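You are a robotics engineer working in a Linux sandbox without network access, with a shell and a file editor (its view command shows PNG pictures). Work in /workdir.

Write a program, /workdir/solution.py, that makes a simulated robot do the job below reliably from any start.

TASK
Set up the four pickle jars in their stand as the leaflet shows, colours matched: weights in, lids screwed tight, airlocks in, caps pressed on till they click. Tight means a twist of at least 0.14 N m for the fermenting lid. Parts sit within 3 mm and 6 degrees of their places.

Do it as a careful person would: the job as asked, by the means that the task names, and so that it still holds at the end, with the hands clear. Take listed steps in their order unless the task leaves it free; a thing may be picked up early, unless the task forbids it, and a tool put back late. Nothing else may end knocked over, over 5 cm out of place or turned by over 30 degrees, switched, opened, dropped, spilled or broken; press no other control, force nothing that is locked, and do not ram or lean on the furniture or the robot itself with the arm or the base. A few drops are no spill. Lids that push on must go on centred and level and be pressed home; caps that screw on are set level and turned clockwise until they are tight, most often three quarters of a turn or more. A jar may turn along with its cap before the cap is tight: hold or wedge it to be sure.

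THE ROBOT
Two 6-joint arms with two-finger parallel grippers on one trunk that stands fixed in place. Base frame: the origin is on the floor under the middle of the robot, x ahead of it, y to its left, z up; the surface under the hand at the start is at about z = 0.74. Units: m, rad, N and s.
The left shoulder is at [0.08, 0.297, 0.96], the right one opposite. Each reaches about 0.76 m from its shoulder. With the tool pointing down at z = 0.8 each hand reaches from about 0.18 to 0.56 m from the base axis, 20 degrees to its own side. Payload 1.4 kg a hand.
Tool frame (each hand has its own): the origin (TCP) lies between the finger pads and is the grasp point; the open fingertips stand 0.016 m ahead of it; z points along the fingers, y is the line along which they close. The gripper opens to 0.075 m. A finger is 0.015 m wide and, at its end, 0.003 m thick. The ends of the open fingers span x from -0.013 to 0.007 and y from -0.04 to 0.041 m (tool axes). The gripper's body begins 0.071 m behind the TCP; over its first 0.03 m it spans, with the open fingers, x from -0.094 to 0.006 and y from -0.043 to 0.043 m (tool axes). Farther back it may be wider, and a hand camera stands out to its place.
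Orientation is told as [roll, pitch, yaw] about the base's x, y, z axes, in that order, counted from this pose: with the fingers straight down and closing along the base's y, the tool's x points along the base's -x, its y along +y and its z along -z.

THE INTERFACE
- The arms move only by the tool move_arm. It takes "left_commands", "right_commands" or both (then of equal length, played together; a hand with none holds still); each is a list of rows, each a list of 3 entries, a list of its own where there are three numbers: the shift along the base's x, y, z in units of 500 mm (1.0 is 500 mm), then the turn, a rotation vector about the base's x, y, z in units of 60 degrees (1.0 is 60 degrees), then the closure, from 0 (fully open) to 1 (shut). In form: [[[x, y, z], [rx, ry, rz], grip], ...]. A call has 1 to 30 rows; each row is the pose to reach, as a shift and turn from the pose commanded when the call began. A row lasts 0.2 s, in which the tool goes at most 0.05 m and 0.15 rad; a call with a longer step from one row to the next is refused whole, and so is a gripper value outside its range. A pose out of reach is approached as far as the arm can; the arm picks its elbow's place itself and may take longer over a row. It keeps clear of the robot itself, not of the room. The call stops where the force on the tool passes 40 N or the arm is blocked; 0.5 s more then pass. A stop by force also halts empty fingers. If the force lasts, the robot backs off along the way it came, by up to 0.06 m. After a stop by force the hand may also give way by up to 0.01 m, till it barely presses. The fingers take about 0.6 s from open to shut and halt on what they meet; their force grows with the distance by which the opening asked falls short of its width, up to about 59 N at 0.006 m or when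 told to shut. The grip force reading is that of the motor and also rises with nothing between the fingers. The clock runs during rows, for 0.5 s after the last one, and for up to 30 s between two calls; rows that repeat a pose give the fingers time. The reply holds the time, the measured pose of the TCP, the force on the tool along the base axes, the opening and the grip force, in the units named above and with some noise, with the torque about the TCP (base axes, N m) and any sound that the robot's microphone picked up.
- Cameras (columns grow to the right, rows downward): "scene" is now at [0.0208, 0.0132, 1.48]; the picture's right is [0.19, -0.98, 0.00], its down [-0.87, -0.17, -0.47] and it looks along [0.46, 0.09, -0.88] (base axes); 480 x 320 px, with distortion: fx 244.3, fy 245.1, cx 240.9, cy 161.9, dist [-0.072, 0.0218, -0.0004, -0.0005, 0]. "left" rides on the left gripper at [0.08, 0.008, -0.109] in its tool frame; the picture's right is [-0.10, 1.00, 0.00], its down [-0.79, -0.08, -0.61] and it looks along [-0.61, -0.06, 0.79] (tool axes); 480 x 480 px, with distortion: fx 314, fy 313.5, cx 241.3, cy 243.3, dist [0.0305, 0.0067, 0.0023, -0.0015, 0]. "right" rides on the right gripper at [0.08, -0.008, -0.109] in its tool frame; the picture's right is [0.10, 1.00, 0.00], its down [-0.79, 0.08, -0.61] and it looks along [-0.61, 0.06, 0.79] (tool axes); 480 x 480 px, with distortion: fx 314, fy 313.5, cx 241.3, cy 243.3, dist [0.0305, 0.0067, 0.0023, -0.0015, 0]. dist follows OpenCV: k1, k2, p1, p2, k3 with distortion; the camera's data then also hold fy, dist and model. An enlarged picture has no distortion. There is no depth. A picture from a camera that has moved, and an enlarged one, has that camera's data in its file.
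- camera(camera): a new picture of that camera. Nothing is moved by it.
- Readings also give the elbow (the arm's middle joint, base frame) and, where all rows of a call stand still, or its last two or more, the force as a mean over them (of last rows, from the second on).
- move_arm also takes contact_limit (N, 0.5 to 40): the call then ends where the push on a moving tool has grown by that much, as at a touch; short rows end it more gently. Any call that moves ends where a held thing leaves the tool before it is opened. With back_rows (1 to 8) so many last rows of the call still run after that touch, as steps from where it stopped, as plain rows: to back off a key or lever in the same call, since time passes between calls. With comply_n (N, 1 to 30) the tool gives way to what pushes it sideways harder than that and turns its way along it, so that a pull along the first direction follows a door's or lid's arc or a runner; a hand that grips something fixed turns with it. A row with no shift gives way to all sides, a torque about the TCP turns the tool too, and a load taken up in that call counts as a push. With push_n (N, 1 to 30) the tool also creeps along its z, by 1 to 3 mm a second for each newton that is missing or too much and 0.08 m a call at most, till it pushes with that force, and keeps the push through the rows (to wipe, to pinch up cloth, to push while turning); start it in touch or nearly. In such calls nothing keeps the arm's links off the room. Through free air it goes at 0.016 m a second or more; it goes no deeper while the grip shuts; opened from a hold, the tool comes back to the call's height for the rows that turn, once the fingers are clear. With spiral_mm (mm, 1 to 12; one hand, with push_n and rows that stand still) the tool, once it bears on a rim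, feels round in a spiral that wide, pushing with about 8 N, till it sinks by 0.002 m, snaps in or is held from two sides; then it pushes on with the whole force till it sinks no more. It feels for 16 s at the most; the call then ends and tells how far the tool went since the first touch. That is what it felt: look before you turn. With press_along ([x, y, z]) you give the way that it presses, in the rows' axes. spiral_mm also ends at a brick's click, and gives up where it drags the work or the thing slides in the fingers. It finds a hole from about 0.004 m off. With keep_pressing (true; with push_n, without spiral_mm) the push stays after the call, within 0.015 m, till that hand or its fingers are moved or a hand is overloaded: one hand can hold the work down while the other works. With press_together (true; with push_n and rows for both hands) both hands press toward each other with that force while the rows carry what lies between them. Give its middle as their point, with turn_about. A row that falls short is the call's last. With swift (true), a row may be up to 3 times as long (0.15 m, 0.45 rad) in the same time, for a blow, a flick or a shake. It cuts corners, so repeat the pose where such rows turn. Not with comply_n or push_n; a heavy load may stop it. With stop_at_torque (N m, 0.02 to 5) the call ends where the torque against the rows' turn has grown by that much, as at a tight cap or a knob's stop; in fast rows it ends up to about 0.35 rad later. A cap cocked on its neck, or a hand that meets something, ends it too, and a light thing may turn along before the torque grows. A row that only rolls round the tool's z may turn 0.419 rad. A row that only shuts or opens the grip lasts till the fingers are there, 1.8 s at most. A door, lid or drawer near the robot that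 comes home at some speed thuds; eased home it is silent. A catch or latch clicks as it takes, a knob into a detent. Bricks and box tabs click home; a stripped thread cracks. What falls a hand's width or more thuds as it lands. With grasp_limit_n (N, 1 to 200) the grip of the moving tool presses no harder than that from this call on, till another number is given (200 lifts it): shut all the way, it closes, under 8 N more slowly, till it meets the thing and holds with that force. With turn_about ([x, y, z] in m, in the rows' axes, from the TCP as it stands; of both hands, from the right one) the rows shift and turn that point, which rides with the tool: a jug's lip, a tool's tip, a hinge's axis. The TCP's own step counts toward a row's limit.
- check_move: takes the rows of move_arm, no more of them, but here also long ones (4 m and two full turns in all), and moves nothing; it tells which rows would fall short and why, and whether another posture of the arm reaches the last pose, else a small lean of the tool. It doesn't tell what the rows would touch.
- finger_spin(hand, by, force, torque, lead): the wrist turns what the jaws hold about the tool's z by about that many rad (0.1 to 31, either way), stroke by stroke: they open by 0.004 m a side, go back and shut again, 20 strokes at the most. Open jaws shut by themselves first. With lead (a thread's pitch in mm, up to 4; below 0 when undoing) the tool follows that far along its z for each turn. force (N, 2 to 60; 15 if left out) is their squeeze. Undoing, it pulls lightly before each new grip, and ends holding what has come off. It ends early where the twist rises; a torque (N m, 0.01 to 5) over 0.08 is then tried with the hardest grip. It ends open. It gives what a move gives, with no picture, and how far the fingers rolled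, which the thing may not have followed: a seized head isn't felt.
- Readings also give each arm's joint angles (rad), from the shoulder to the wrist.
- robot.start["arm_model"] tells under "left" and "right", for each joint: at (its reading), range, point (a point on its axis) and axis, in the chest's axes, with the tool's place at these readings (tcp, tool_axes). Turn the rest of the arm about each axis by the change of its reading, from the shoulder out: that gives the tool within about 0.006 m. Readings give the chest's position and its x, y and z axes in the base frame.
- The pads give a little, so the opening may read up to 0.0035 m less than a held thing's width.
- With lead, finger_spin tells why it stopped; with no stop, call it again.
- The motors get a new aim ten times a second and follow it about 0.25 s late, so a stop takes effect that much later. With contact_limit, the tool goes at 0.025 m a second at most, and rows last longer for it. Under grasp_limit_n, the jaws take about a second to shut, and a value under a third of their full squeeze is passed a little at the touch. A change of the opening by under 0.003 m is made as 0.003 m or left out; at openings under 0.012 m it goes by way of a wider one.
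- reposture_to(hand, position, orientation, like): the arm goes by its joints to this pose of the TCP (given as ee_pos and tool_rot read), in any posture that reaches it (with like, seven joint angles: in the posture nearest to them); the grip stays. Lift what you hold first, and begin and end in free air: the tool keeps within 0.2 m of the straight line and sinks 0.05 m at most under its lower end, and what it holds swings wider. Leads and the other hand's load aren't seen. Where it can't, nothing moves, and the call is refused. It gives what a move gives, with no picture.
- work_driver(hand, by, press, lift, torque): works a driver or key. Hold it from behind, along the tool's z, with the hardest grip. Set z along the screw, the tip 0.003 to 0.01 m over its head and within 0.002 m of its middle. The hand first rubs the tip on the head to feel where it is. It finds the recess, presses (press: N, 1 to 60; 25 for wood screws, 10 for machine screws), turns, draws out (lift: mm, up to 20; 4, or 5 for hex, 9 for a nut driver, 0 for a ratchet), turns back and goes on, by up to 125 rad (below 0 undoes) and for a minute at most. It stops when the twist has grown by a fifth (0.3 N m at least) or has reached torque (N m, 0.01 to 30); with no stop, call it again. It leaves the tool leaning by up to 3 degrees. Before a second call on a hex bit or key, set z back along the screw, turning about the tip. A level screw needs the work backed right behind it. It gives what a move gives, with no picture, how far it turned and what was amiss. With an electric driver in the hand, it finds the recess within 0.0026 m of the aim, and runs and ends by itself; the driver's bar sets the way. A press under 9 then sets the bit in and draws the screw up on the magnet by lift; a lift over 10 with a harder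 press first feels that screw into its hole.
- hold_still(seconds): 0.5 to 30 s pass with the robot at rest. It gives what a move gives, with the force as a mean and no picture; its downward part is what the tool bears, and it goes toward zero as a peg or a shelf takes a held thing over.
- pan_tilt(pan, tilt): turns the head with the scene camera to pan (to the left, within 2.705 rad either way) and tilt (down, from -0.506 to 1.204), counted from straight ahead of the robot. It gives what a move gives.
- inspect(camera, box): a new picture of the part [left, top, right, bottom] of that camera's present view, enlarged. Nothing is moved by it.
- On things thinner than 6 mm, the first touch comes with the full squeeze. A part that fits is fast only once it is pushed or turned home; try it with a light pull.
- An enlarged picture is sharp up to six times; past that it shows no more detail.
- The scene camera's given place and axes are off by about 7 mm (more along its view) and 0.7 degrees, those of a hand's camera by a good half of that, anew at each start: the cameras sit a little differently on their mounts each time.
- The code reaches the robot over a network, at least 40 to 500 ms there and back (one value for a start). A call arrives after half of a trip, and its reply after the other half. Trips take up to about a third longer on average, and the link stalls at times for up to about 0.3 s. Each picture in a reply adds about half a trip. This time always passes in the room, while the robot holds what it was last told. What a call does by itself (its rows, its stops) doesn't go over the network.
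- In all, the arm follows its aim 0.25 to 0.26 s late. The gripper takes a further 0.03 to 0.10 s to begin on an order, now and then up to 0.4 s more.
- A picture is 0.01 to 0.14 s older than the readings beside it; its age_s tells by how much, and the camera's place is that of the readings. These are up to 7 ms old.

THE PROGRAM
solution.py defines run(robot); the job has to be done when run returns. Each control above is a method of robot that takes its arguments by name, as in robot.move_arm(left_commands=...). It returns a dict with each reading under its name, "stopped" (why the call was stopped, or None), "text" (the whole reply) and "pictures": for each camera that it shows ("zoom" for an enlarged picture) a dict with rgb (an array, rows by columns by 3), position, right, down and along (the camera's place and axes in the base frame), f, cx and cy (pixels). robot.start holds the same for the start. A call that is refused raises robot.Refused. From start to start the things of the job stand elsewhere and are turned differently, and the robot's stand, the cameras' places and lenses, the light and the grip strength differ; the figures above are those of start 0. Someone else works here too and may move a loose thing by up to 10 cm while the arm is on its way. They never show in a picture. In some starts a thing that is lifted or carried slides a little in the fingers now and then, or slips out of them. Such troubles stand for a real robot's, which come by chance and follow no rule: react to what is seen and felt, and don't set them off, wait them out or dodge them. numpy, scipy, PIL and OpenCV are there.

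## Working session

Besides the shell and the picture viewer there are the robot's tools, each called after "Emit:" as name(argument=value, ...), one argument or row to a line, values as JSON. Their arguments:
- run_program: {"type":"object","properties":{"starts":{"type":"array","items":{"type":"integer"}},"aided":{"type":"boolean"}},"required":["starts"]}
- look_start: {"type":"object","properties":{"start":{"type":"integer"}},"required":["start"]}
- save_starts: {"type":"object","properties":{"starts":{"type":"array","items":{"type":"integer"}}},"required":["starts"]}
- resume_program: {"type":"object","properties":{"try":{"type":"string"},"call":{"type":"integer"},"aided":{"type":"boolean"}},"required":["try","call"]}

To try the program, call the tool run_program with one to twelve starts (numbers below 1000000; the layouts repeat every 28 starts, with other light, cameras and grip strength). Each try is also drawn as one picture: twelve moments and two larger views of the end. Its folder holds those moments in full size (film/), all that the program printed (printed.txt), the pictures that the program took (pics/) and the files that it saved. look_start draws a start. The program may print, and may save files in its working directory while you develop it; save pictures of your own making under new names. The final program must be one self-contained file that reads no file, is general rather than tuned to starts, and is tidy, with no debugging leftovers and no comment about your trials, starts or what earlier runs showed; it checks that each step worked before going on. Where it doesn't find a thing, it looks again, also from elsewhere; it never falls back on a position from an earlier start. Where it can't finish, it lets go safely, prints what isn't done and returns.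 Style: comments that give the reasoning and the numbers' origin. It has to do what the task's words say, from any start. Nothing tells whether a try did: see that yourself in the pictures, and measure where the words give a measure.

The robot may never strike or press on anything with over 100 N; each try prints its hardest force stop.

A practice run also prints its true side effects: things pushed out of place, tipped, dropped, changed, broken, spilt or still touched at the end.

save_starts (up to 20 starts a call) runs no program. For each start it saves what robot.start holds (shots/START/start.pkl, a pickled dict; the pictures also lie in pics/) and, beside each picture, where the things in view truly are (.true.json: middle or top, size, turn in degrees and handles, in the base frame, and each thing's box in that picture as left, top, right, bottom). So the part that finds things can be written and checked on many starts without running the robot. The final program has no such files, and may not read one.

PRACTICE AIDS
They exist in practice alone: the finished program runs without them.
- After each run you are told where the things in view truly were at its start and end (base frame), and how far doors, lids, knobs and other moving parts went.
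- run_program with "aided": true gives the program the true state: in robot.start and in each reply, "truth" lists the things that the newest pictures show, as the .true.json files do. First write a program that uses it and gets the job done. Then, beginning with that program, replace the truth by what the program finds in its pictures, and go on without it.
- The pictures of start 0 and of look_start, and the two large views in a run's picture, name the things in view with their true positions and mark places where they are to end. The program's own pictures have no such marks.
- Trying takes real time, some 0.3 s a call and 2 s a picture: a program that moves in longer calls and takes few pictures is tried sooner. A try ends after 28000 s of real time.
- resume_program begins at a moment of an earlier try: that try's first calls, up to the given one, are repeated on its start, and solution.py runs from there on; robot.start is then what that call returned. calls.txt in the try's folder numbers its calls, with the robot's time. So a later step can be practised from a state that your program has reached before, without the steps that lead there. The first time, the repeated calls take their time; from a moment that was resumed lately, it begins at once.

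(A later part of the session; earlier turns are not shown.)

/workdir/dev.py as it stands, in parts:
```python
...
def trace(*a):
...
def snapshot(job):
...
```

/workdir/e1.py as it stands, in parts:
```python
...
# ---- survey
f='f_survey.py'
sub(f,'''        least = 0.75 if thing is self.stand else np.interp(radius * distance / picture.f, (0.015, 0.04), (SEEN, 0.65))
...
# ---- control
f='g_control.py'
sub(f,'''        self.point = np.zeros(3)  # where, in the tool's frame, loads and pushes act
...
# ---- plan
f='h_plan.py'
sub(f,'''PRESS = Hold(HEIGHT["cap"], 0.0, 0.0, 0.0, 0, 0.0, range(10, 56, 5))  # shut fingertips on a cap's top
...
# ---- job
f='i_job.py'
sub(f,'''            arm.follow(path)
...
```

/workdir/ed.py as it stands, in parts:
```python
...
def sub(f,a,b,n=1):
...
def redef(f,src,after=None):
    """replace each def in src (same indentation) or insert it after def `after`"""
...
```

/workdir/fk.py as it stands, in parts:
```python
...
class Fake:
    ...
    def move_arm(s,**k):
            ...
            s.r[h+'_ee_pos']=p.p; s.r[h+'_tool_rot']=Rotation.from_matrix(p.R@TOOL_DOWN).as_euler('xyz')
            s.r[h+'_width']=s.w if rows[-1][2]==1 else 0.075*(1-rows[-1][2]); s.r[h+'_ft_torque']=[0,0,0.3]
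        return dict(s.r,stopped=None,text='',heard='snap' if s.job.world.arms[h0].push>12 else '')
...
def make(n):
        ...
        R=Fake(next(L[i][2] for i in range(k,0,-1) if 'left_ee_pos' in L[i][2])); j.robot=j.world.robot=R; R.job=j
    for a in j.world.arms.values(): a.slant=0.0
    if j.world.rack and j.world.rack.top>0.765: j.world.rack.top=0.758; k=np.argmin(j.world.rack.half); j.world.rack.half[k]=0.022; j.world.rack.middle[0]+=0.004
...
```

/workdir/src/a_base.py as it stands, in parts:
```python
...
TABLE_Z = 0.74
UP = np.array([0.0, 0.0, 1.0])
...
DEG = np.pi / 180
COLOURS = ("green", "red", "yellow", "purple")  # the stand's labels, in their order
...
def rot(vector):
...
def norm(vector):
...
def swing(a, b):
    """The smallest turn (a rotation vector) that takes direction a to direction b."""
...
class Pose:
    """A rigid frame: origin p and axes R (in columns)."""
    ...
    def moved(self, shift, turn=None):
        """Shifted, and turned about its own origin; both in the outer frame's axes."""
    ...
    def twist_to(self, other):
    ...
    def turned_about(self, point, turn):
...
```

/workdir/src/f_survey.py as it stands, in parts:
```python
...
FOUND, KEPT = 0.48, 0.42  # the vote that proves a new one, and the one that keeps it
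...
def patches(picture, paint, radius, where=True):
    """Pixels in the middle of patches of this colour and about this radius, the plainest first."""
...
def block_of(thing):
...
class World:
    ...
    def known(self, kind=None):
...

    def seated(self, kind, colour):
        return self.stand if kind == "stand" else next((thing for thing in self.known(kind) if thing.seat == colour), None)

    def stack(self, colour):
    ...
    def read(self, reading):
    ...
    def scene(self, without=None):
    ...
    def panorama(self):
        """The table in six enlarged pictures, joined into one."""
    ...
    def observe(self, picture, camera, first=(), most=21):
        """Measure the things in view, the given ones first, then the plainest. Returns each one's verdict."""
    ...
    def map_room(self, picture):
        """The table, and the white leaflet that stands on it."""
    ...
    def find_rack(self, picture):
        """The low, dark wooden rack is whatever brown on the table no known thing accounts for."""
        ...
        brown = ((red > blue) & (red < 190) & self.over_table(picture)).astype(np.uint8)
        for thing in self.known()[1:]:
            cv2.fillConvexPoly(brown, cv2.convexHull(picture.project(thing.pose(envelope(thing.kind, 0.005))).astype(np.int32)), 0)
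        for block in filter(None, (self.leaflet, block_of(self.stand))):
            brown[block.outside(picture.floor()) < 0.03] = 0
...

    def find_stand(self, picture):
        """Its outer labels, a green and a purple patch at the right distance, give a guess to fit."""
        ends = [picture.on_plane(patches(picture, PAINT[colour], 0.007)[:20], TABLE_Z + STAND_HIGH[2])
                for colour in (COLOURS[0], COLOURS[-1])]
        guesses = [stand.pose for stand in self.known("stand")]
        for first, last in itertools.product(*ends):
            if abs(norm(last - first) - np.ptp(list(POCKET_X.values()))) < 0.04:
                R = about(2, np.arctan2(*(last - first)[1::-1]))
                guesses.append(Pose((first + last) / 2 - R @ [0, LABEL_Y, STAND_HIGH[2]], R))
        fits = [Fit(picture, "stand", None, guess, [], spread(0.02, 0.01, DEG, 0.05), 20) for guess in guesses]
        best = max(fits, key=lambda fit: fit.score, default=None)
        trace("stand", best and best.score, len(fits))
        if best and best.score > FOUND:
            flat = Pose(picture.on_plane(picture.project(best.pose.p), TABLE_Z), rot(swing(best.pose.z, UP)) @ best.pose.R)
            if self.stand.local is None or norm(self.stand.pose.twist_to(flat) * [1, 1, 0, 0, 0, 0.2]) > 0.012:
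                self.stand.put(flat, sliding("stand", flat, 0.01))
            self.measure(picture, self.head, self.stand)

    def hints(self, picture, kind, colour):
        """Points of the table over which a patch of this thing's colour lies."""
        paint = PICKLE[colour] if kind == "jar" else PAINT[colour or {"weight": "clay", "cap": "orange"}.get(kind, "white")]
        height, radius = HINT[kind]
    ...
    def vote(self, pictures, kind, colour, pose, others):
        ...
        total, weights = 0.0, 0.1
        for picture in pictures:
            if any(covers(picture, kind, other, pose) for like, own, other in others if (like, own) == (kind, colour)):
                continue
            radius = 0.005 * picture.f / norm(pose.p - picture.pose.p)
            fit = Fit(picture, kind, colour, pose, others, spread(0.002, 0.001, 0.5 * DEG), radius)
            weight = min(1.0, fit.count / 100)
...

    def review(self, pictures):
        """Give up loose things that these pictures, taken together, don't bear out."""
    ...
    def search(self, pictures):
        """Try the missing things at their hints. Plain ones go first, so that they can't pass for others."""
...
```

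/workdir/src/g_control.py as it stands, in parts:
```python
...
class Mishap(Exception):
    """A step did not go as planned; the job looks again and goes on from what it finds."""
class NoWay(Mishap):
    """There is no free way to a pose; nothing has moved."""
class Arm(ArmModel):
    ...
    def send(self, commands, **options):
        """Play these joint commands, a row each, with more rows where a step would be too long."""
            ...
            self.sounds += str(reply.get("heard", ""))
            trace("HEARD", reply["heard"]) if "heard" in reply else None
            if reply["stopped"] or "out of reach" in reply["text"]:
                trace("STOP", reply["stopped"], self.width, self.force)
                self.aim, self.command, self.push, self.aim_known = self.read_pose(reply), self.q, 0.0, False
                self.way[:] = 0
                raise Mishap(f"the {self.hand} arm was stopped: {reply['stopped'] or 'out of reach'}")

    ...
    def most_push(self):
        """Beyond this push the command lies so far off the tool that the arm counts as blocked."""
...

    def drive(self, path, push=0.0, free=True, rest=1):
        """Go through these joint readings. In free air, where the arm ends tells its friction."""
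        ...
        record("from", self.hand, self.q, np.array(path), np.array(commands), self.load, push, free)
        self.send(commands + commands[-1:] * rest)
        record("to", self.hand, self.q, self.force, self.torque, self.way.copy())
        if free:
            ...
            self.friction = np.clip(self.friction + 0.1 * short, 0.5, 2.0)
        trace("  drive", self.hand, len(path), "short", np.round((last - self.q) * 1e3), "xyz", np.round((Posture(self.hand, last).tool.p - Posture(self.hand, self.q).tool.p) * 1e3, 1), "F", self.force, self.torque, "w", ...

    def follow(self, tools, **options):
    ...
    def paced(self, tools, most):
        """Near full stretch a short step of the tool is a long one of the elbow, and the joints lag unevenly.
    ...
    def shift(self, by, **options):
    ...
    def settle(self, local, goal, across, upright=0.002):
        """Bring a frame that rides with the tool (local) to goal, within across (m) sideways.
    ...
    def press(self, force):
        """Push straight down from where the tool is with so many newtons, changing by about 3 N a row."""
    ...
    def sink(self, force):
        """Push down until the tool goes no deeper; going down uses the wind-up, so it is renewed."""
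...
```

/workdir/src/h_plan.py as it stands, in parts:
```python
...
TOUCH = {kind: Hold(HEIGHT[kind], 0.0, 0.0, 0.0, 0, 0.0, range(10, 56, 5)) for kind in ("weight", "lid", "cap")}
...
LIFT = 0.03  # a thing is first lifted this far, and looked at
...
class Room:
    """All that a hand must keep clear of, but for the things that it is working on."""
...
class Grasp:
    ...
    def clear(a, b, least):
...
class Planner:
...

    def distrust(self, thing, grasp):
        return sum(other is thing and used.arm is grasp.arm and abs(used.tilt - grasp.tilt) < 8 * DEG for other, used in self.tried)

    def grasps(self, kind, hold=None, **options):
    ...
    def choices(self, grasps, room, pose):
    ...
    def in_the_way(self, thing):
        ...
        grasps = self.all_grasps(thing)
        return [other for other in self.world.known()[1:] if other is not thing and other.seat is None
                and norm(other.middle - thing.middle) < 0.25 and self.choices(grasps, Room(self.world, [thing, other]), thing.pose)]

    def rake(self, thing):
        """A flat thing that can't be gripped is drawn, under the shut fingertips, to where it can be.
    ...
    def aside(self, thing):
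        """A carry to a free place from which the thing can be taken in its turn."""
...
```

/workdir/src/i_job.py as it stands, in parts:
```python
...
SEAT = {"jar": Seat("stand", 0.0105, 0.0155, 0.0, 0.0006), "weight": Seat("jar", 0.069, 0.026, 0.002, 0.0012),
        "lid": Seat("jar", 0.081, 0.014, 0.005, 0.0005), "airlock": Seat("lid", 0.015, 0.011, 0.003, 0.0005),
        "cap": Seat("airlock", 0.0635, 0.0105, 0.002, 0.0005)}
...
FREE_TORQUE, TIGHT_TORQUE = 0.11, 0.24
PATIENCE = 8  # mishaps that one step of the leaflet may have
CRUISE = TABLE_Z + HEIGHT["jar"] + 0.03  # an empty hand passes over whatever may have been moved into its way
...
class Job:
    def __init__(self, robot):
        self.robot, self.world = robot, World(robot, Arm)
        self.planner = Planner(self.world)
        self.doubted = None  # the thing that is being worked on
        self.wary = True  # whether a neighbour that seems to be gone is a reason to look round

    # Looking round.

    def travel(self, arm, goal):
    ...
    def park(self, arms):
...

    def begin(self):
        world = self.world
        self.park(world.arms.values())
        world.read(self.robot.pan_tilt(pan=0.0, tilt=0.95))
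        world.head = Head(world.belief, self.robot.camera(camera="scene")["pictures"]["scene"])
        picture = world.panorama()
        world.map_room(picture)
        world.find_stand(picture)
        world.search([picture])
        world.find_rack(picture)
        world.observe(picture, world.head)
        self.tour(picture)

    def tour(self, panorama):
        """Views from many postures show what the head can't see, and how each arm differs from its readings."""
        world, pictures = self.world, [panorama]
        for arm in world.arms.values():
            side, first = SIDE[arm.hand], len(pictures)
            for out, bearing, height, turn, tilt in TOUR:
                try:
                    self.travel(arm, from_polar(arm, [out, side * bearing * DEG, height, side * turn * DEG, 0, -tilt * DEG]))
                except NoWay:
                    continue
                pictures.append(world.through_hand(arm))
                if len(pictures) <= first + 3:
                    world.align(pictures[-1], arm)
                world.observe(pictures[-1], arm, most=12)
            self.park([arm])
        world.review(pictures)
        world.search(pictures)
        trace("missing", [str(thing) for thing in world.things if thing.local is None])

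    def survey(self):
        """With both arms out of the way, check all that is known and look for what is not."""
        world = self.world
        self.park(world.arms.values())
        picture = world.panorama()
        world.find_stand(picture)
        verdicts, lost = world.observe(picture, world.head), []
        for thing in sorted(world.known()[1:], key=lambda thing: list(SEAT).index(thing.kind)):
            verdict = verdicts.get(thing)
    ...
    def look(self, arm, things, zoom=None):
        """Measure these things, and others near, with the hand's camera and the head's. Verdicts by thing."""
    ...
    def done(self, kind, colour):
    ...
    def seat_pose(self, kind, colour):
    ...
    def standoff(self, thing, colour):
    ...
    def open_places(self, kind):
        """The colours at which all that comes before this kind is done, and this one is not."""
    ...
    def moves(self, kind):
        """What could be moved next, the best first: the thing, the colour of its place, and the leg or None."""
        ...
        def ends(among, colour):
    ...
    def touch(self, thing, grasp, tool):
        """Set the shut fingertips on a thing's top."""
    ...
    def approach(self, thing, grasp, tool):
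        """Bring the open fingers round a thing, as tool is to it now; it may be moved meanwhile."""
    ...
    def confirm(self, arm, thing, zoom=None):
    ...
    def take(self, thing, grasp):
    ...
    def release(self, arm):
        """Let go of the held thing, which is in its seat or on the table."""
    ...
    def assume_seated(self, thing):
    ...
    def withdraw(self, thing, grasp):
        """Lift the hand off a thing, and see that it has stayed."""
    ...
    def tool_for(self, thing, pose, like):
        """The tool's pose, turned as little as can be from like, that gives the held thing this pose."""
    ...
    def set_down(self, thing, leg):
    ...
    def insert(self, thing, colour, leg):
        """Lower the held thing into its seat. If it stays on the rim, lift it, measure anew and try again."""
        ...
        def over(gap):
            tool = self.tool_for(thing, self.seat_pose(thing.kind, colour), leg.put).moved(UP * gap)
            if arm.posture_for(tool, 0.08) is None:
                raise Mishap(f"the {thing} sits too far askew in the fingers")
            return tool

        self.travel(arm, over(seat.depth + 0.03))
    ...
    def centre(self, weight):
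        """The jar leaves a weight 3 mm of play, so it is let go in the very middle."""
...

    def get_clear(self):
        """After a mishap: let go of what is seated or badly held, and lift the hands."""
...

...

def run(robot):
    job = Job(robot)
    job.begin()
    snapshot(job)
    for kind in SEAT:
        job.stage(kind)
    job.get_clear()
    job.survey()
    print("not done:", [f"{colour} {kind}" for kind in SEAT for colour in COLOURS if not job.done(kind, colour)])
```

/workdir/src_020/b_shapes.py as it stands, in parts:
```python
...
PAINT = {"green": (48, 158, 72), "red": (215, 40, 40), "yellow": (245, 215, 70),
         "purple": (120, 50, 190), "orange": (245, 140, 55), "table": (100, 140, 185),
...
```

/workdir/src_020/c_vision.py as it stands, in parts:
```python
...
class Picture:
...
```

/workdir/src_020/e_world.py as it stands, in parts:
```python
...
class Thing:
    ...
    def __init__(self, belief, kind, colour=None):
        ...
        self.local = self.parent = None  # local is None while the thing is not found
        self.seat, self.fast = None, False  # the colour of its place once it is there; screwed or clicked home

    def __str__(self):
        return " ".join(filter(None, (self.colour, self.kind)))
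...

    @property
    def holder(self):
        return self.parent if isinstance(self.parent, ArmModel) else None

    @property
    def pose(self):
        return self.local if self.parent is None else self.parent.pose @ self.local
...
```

```bash
cd /workdir; cat > e2.py <<'E'
from ed import *
f='g_control.py'
sub(f,'''        self.send(commands + commands[-1:] * rest)
''','''        self.send(commands + commands[-1:])
        self.slant *= self.push > 0
''')
sub(f,'''push=0.0, free=True, rest=1):''','''push=0.0, free=True):''')
sub(f,'''self.aim, self.command, self.push, self.aim_known = self.read_pose(reply), self.q, 0.0, False
                self.way[:] = 0
''','''self.aim, self.command, self.aim_known = self.read_pose(reply), self.q, False
                self.way[:] = self.push = self.slant = 0.0
''')
sub(f,'''            trace("HEARD", reply["heard"]) if "heard" in reply else None
''','''            trace(*["HEARD", reply["heard"]] if "heard" in reply else [])
''')
f='e_world.py'
sub(f,'''        self.seat, self.fast = None, False  # the colour of its place once it is there; screwed or clicked home
''','''        self.seat, self.fast = None, False  # the colour of its place once it is there; screwed or clicked home
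        self.turned = 0.0  # how far it has been screwed on
''')
f='f_survey.py'
sub(f,'''    def seated(self''','''    def parts(self):
        return [thing for thing in self.known() if thing is not self.stand]

    def seated(self''')
sub(f,'''self.known()[1:]''','''self.parts()''',2)
sub(f,'''filter(None, (self.leaflet, block_of(self.stand)))''','''filter(None, [self.leaflet, *map(block_of, self.known("stand"))])''')
redef(f,'''
    def find_stand(self, picture):
        """Two of its labels, patches of their colours at the right distance, give a guess to fit."""
        labels = {colour: picture.on_plane(patches(picture, PAINT[colour], 0.007)[:20], TABLE_Z + STAND_HIGH[2])
                  for colour in COLOURS}
        guesses, best = [stand.pose for stand in self.known("stand")], None
        for a, b in sorted(itertools.combinations(COLOURS, 2), key=lambda pair: POCKET_X[pair[0]] - POCKET_X[pair[1]]):
            for first, last in itertools.product(labels[a], labels[b]):
                if abs(norm(last - first) / (POCKET_X[b] - POCKET_X[a]) - 1) < 0.15:
                    R = about(2, np.arctan2(*(last - first)[1::-1]))
                    guesses.append(Pose((first + last) / 2 - R @ [(POCKET_X[a] + POCKET_X[b]) / 2, LABEL_Y, STAND_HIGH[2]], R))
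            fits = [Fit(picture, "stand", None, guess, self.scene(self.stand), spread(0.02, 0.01, DEG, 0.05), 20) for guess in guesses]
            guesses, best = [], max(filter(None, fits + [best]), key=lambda fit: fit.score, default=None)
            if best and best.score > 0.7:
                break
        trace("stand", best and best.score)
        if best and best.score > FOUND + 0.1 and best.count > 100:
            flat = Pose(picture.on_plane(picture.project(best.pose.p), TABLE_Z), rot(swing(best.pose.z, UP)) @ best.pose.R)
            if self.stand.local is None or norm(self.stand.pose.twist_to(flat) * [1, 1, 0, 0, 0, 0.2]) > 0.012:
                self.stand.put(flat, sliding("stand", flat, 0.02))
''')
f='h_plan.py'
sub(f,'''self.world.known()[1:]''','''self.world.parts()''')
redef(f,'''
    def turning(self, lid):
        """A grasp that can turn a seated lid by long strokes, and their headings. Upright, it can push harder."""
        room = Room(self.world, self.world.stack(lid.seat))
        sweeps = {grasp: grasp.sweep(room, Pose(lid.pose.p)) for grasp in self.grasps("lid")}
        merits = {grasp: min(len(sweep), 26) - grasp.tilt / (2 * DEG) - 10 * self.distrust(lid, grasp)
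                  for grasp, sweep in sweeps.items() if len(sweep) >= 6}
        if not merits:
            raise NoWay(f"no hand has room to turn the {lid}")
        grasp = max(merits, key=merits.get)
        return grasp, sweeps[grasp]

    def pressing(self, cap):
        """A way to set the shut fingertips on a seated cap, and the tool's pose."""
        found = self.choices(self.grasps("cap", TOUCH["cap"]), Room(self.world, self.world.stack(cap.seat)), cap.pose)
        if not found:
            raise NoWay("no hand has room to press the cap")
        grasp = min(found, key=lambda grasp: found[grasp][0] + 0.5 * self.distrust(cap, grasp))
        return grasp, found[grasp][1]
''',after='rake')
f='i_job.py'
sub(f,'''world.known()[1:]''','''world.parts()''')
sub(f,'''        self.wary = True  # whether''','''        self.mapped = self.sure = False  # whether the room has been seen at all, and since the last mishap
        self.wary = True  # whether''')
sub(f,'''            tool = self.tool_for(thing, self.seat_pose(thing.kind, colour), leg.put).moved(UP * gap)
            if arm.posture_for(tool, 0.08) is None:
                raise Mishap(f"the {thing} sits too far askew in the fingers")
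            return tool
''','''            tool = self.tool_for(thing, self.seat_pose(thing.kind, colour), leg.put)
            if arm.posture_for(tool, 0.08) is None:
                raise Mishap(f"the {thing} sits too far askew in the fingers")
            return tool.moved(UP * gap)
''')
sub(f,'''        world.review(pictures)
''','''        for picture in pictures:
            if world.stand.local is None:
                world.find_stand(picture)
        world.review(pictures)
''')
redef(f,'''
    def begin(self):
        """The first look. The head then stays as it is: its pictures are enlarged instead."""
        world = self.world
        self.park(world.arms.values())
        if world.head is None:
            world.read(self.robot.pan_tilt(pan=0.0, tilt=0.95))
            world.head = Head(world.belief, self.robot.camera(camera="scene")["pictures"]["scene"])
        picture = world.panorama()
        world.map_room(picture)
        world.find_stand(picture)
        world.observe(picture, world.head)
        world.search([picture])
        world.find_rack(picture)
        world.observe(picture, world.head)
        self.tour(picture)
        self.mapped = True

    def twist(self, arm, axis, angle, push):
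        """Turn the tool clockwise about an upright axis, while its push down grows to so many newtons.
        A push that would count as a blocked arm is eased again before the turn ends."""
        level = arm.tool
        if arm.held:
            pose = arm.held.pose
            level = level.turned_about(pose.p, swing(pose.z, UP)).moved((axis - pose.p) * [1, 1, 0])
        count = int(np.ceil(max(abs(angle) / (4.5 * DEG), abs(push - arm.push) / 3 + 2)))
        pushes = np.minimum(push, arm.push + 3.0 * np.arange(1, count + 1))
        pushes = np.r_[pushes, np.arange(push - 3, arm.most_push() - 3, -3.0)]
        turns = np.linspace(0, -angle, len(pushes) + 1)[1:]
        arm.follow([level.turned_about(axis, UP * turn) for turn in turns], push=pushes, free=False)

    def click(self, cap):
        """Press a cap home with the shut fingertips. A still arm that pushes so hard would count as blocked,
        so the hand turns to and fro a little."""
        grasp, tool = self.planner.pressing(cap)
        arm = grasp.arm
        trace("PLAN click", grasp)
        self.planner.tried.append((cap, grasp))
        self.touch(cap, grasp, tool)
        for i, push in enumerate((10.0, 14.0, 18.0, 22.0, 26.0, 29.0)):
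            try:
                self.twist(arm, cap.pose.p, (-1) ** i * 12 * DEG, push)
            finally:
                cap.fast = arm.heard_click()
            trace("REP click", push, ((arm.tool(grasp.point) - cap.pose(UP * HEIGHT["cap"])) * 1e3).round(1), arm.force, arm.sounds)
            if cap.fast:
                break
        arm.press(0.0)
        self.assume_seated(cap)
        self.withdraw(cap, grasp)
        # A cap that stays silent under the full push twice, and is seen to be down, was home already.
        cap.fast |= self.planner.tries(cap) > 1 and self.standoff(cap, cap.seat)[2] < 0.001
        if not cap.fast:
            raise Mishap("the cap has not clicked")

    def strokes(self, lid, grasp, headings):
        """Each time it is asked, leaves the lid gripped at the first of these headings."""
        arm = grasp.arm
        self.approach(lid, grasp, grasp.tool(Pose(lid.pose.p), headings[0]))
        while True:
            self.take(lid, grasp)
            arm.press(6.0)
            yield
            arm.follow([grasp.tool(Pose(lid.pose.p), heading) for heading in headings[::-1]])
            self.confirm(arm, lid)
            arm.settle(Pose(), grasp.tool(Pose(lid.pose.p), headings[0]), 0.002)

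    def screw(self, lid):
        """Turn the lid, stroke by stroke. The jar would turn along, so at the end it is wedged into its pocket
        by a push on the lid: each newton down holds about 0.011 N m, and a slant presses it to the wall too."""
        jar, (grasp, headings) = self.world.seated("jar", lid.seat), self.planner.turning(lid)
        arm, start, torques = grasp.arm, lid.turned, [0.0]
        trace("PLAN screw", grasp, len(headings))
        self.planner.tried.append((lid, grasp))
        for _ in self.strokes(lid, grasp, headings):
            left = headings[0] - headings[-1]
            while left > 12 * DEG and not lid.fast:
                snug = sum(torque > FREE_TORQUE for torque in torques)
                angle, push = min(left, (20 if snug else 45) * DEG), 10.0
                if snug or lid.turned > 4 * np.pi:
                    arm.slant = 0.25 * (lid.turned > np.pi)  # so little tips no jar; the lid must be in its thread
                    push = min(28.0, 19.0 + 1.5 * snug, arm.most_push())
                self.twist(arm, jar.pose.p, angle, push)
                left, lid.turned = left - angle, lid.turned + angle
                torques.append(arm.torque[2])
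                trace("REP turn", round(lid.turned / DEG), round(arm.push, 1), arm.torque[2], (self.standoff(lid, lid.seat) * 1e3).round(1))
                lid.fast = min(torques[-2:]) > TIGHT_TORQUE
            self.release(arm)
            if lid.fast:
                break
            if lid.turned > start + 6 * np.pi:
                raise Mishap(f"the {lid} does not get tight")
        self.assume_seated(jar)
        self.withdraw(lid, grasp)
        # The thread is about 1.3 turns long. A lid that jams much sooner, and stands high, is cocked.
        if lid.turned < 300 * DEG and self.standoff(lid, lid.seat)[2] > 0.002:
            self.unscrew(lid, grasp, headings[::-1])
            raise Mishap(f"the {lid} was cocked")

    def unscrew(self, lid, grasp, headings):
        """Turn a lid back to a quarter turn before its start, where it drops level again."""
        axis, stroke = self.world.seated("jar", lid.seat).pose.p, headings[-1] - headings[0]
        for _ in self.strokes(lid, grasp, headings):
            self.twist(grasp.arm, axis, -stroke, min(20.0, grasp.arm.most_push()) if lid.fast else 4.0)
            self.release(grasp.arm)
            lid.fast, lid.turned = False, lid.turned - stroke
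            if lid.turned < -np.pi / 2:
                break

    def step(self, kind):
        """One carry, or the finishing of a thing that is loosely in its place."""
        if self.world.stand.local is None:
            raise NoWay("the stand is not found")
        for colour in self.open_places(kind):
            self.doubted = self.world.seated(kind, colour)
            if self.doubted:
                return self.screw(self.doubted) if kind == "lid" else self.click(self.doubted)
        move = next((move for move in self.moves(kind) if move[2]), None)
        if move is None:
            raise NoWay(f"no {kind} is found that can be brought to its place")
        self.carry(*move)

    def carry(self, thing, colour, leg):
        trace("PLAN", thing, thing.pose.p, colour, leg.grasp, leg.grasp.firm, round(leg.cost, 2), leg.final)
        arm, self.doubted = leg.grasp.arm, thing
        self.planner.tried.append((thing, leg.grasp))
        if leg.grasp.hold in TOUCH.values():
            return self.rake(thing, leg)
        if not arm.held:
            self.approach(thing, leg.grasp, leg.pick)
            self.take(thing, leg.grasp)
            arm.shift(UP * LIFT)
            self.confirm(arm, thing)
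        if leg.final:
            arm.sounds, thing.turned = "", 0.0
            self.insert(thing, colour, leg)
            if thing.kind == "weight":
                self.centre(thing)
            elif thing.kind == "airlock":
                arm.sink(9.0)
            thing.fast = thing.kind == "cap" and arm.heard_click()
        else:
            self.set_down(thing, leg)
        self.release(arm)
        self.withdraw(thing, leg.grasp)

    def recover(self):
        """Get the hands clear, and see how things stand."""
        self.get_clear()
        if self.mapped:
            self.survey()
        else:
            self.begin()
        self.sure = True

    def stage(self, kind):
        """One step of the leaflet. After a mishap the job goes on from what it then sees."""
        mishaps = 0
        while self.open_places(kind) and mishaps <= PATIENCE:
            try:
                if not self.sure:
                    self.recover()
                else:
                    self.step(kind)
                    self.planner.tried.clear()
                    self.wary, self.doubted = True, None
            except self.troubles as trouble:
                trace("MISHAP", trouble)
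                print(f"{trouble}; looking again")
                mishaps, self.sure = mishaps + (3 if isinstance(trouble, NoWay) else 1), False
            snapshot(self)

    def finish(self):
        """Put down whatever is still in a hand, draw the arms back, and look the result over."""
        for _ in range(3):
            try:
                self.get_clear()
                for thing in [arm.held for arm in self.world.arms.values() if arm.held]:
                    leg = self.planner.aside(thing)
                    if leg:
                        self.carry(thing, None, leg)
                return self.recover()
            except self.troubles as trouble:
                print(trouble)

    def undone(self):
        return [f"{colour} {kind}" for kind in SEAT for colour in COLOURS if not self.done(kind, colour)]
''',after='get_clear')
sub(f,'''        self.planner = Planner(self.world)
''','''        self.planner = Planner(self.world)
''')
redef(f,'''
def run(robot):
    job = Job(robot)
    for _ in range(2):  # a second pass takes up what the last look found wanting
        for kind in SEAT:
            job.stage(kind)
        job.finish()
        if not job.undone():
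            print("All four jars are set up.")
            return
    print("Not done:", ", ".join(job.undone()))
''')
sub(f,'''    # Looking round.
''','''    @property
    def troubles(self):
        return Mishap, self.robot.Refused, np.linalg.LinAlgError, cv2.error

    # Looking round.
''')
sub(f,'PATIENCE = 8 ','PATIENCE = 12 ')
redef('g_control.py','''
    def heard_click(self):
        return "snap" in self.sounds or "click" in self.sounds
''',after='grip')
redef('h_plan.py','''
    def tries(self, thing):
        return sum(other is thing for other, _ in self.tried)
''',after='distrust')
E
python3 e2.py; cat dev.py | sed -n 1,52p; grep -n "    def " src/i_job.py | awk '{print $3}' | cut -d'(' -f1 | tr '\n' ' '
```

```text
# ---- development harness ----
import pickle, io, base64, zlib, time, traceback
np.set_printoptions(precision=4, suppress=True, linewidth=220)
TRACE = []
class Logged:
    def __init__(s, robot, n=0):
        s.r, s.n, s.log, s.start, s.Refused = robot, n, [], robot.start, robot.Refused
        Logged.me = s; s.keep('start', {}, robot.start)
    def keep(s, name, k, r):
        d = {a: b for a, b in r.items() if a != 'pictures'}
        d['pictures'] = {c: {a: b for a, b in p.items() if a != 'rgb'} for c, p in r.get('pictures', {}).items()}
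        if name in ('camera', 'inspect'):
            cv2.imwrite('p%04d.jpg' % s.n, list(r['pictures'].values())[0]['rgb'][..., ::-1], [1, 95])
        s.log.append((s.n, name, k, d))
    def __getattr__(s, name):
        def call(**k):
            r = getattr(s.r, name)(**k); s.n += 1; s.keep(name, k, r); return r
        return call
def trace(*a):
    TRACE.append('%d ' % Logged.me.n + ' '.join(str(x) for x in a))
class Pk(pickle.Pickler):
    def persistent_id(s, o):
        if isinstance(o, Logged): return 'ROBOT'
        if isinstance(o, type) and globals().get(o.__name__) is o and o.__module__ == Pose.__module__: return o.__name__
class Un(pickle.Unpickler):
    def persistent_load(s, i): return Logged.me if i == 'ROBOT' else globals()[i]
STATES = {}
def snapshot(job):
    b = io.BytesIO(); cov = job.world.belief.cov; Pk(b).dump(job); STATES[Logged.me.n] = zlib.compress(b.getvalue()); trace('SNAP')
def restore(text): return Un(io.BytesIO(zlib.decompress(base64.b64decode(text)))).load()
def harness(robot, main, n=0):
    r = Logged(robot, n)
    try: main(r)
    except Exception: trace(traceback.format_exc()); print(traceback.format_exc()[-600:])
    finally:
        pickle.dump(r.log, open('log.pkl', 'wb')); pickle.dump(STATES, open('states.pkl', 'wb')); open('trace.txt', 'w').write('\n'.join(TRACE) + '\n')
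KIND = {'stand': 'stand', 'jar': 'jar', 'weight': 'weight', 'airlock': 'airlock', 'lid': 'lid', 'cap': 'cap'}
def check(things):
    """aided only: estimate minus truth (mm), with the stand's own error for reference"""
    T = next((d['truth'] for _, _, _, d in Logged.me.log[::-1] if d.get('truth')), None)
    if not T: return
    out = []
    for t in things:
        c = [x for x in T if t.kind == x['name'].split()[-1]]
        if not c: continue
        m = t.pose((0, -0.007, 0.0135)) if t.kind == 'stand' else t.middle
        x = min(c, key=lambda x: norm(np.array(x['centre']) - m))
        if norm(np.array(x['centre']) - m) < 0.03: out.append(f"{t} {np.round((m - x['centre']) * 1e3, 1)} z {x['centre'][2]} tilt {x['tilt']}/{np.degrees(np.arccos(min(1, t.pose.z[2]))):.1f}")
    trace('  TRUTH', '; '.join(out))
RECORDS = []
__init__ troubles travel park begin tour survey look done seat_pose standoff open_places moves ends urgency touch rake approach at confirm take release assume_seated withdraw tool_for set_down sight insert over centre twist click strokes screw unscrew step carry recover get_clear stage finish undone 
```

```bash
cd /workdir; cat > e3.py <<'E'
from ed import *
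sub('g_control.py','''            trace(*["HEARD", reply["heard"]] if "heard" in reply else [])
''','')
sub('g_control.py','''"w", self.width)''','''"w", self.width, self.sounds)''')
sub('i_job.py','''        while self.open_places(kind) and mishaps <= PATIENCE:
            try:
''','''        for _ in range(40):
            if not self.open_places(kind) or mishaps > PATIENCE:
                break
            try:
''')
E
python3 e3.py; sed -i 's/    for a in j.world.arms.values(): a.slant=0.0/    for a in j.world.arms.values(): a.slant=0.0\n    for t in j.world.things: t.turned=getattr(t,"turned",0.0)/' fk.py
sed -i "s/s.r\[h+'_ft_torque'\]=\[0,0,0.3\]/s.r[h+'_ft_torque']=[0,0,0.3*(s.job.doubted is not None and s.job.doubted.turned>5.5)]/" fk.py
python3 fk.py 020_start4 020_start9 2>&1 | cut -c1-500; cat ev.py | head -40; python3 mk.py xf.py
```

```text
020_start4 jL20 jR20 jR50 jL50 wL15 wL20 wL25 wL30 lR15 sR10 lR25 sR20 lR35 sL15 lR45 sL10 aL20 aL35 aL76* aR20 !! no airlock is found that can be brought to its place [array([0.888, 0.474])] cR20 sR20 cR40 sL25 cR50 sL25 | 435 3633 18s
020_start9 jR20 jR10 jR40 jR40 wL30 wR10 wL35 wR35 lR20 sR15 lR25 sR10 lL35 sL40 lL35 sR25 aR20 aL30 aL40 aL50 cR20 sR20 cR20 sR25 cR30 sR30 cR35 sL35 | 458 3760 16s
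"""ev.py RUNPREFIX: one summary per start"""
import sys,glob,re,pickle,numpy as np
for d in sorted((p for a in sys.argv[1:] for p in glob.glob(f'runs/{a}*')),key=lambda p:(p[5:8],int(p.split('start')[1]))):
    try: T=open(d+'/trace.txt').read().split('\n')
    except Exception: print(d,'no trace'); continue
    L=pickle.load(open(d+'/log.pkl','rb')); last={}
    W=[]
    for n,name,k,r in L:
        t=r.get('truth') or []
        js=[x for x in t if x['name'].endswith('jar') and x['centre'][2]>0.795]
        for w in t:
            if w['name'].endswith('weight') and abs(w['centre'][2]-0.832)<0.003:
                for j in js:
                    o=np.hypot(*(np.array(w['centre'])-j['centre'])[:2])
                    if o<0.01: last[j['name']]=round(o*1e3,1)
    turns=[l.split() for l in T if 'REP turn' in l]; ends=[]
    for i,t in enumerate(turns):
        if i+1==len(turns) or int(turns[i+1][3])<int(t[3]): ends.append(f'{t[3]}/{float(t[4]):.0f}/{t[5]}')
    clicks=[l.split()[3][:2] for l in T if 'REP click' in l and l.rstrip().endswith('snap')]
    downs=len([l for l in T if 'REP down' in l]); carr=len([l for l in T if re.search(r'PLAN .* (True|False)$',l)])
    pr=[l for l in open(d+'/printed.txt').read().split('\n') if l.strip()]
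    print(d[5:],len(L),'calls; carries',carr,'downs',downs,'w',list(map(float,last.values())),'lids',' '.join(ends),'caps',clicks,'|',pr[-1][:150] if pr else '')
    for l in T:
        if 'MISHAP' in l or 'Error' in l or (re.search('LOST|missing',l) and not l.endswith('[]')): print('    ',re.sub(r'array|the commanded.*| +(?= )','',l)[:170])
```

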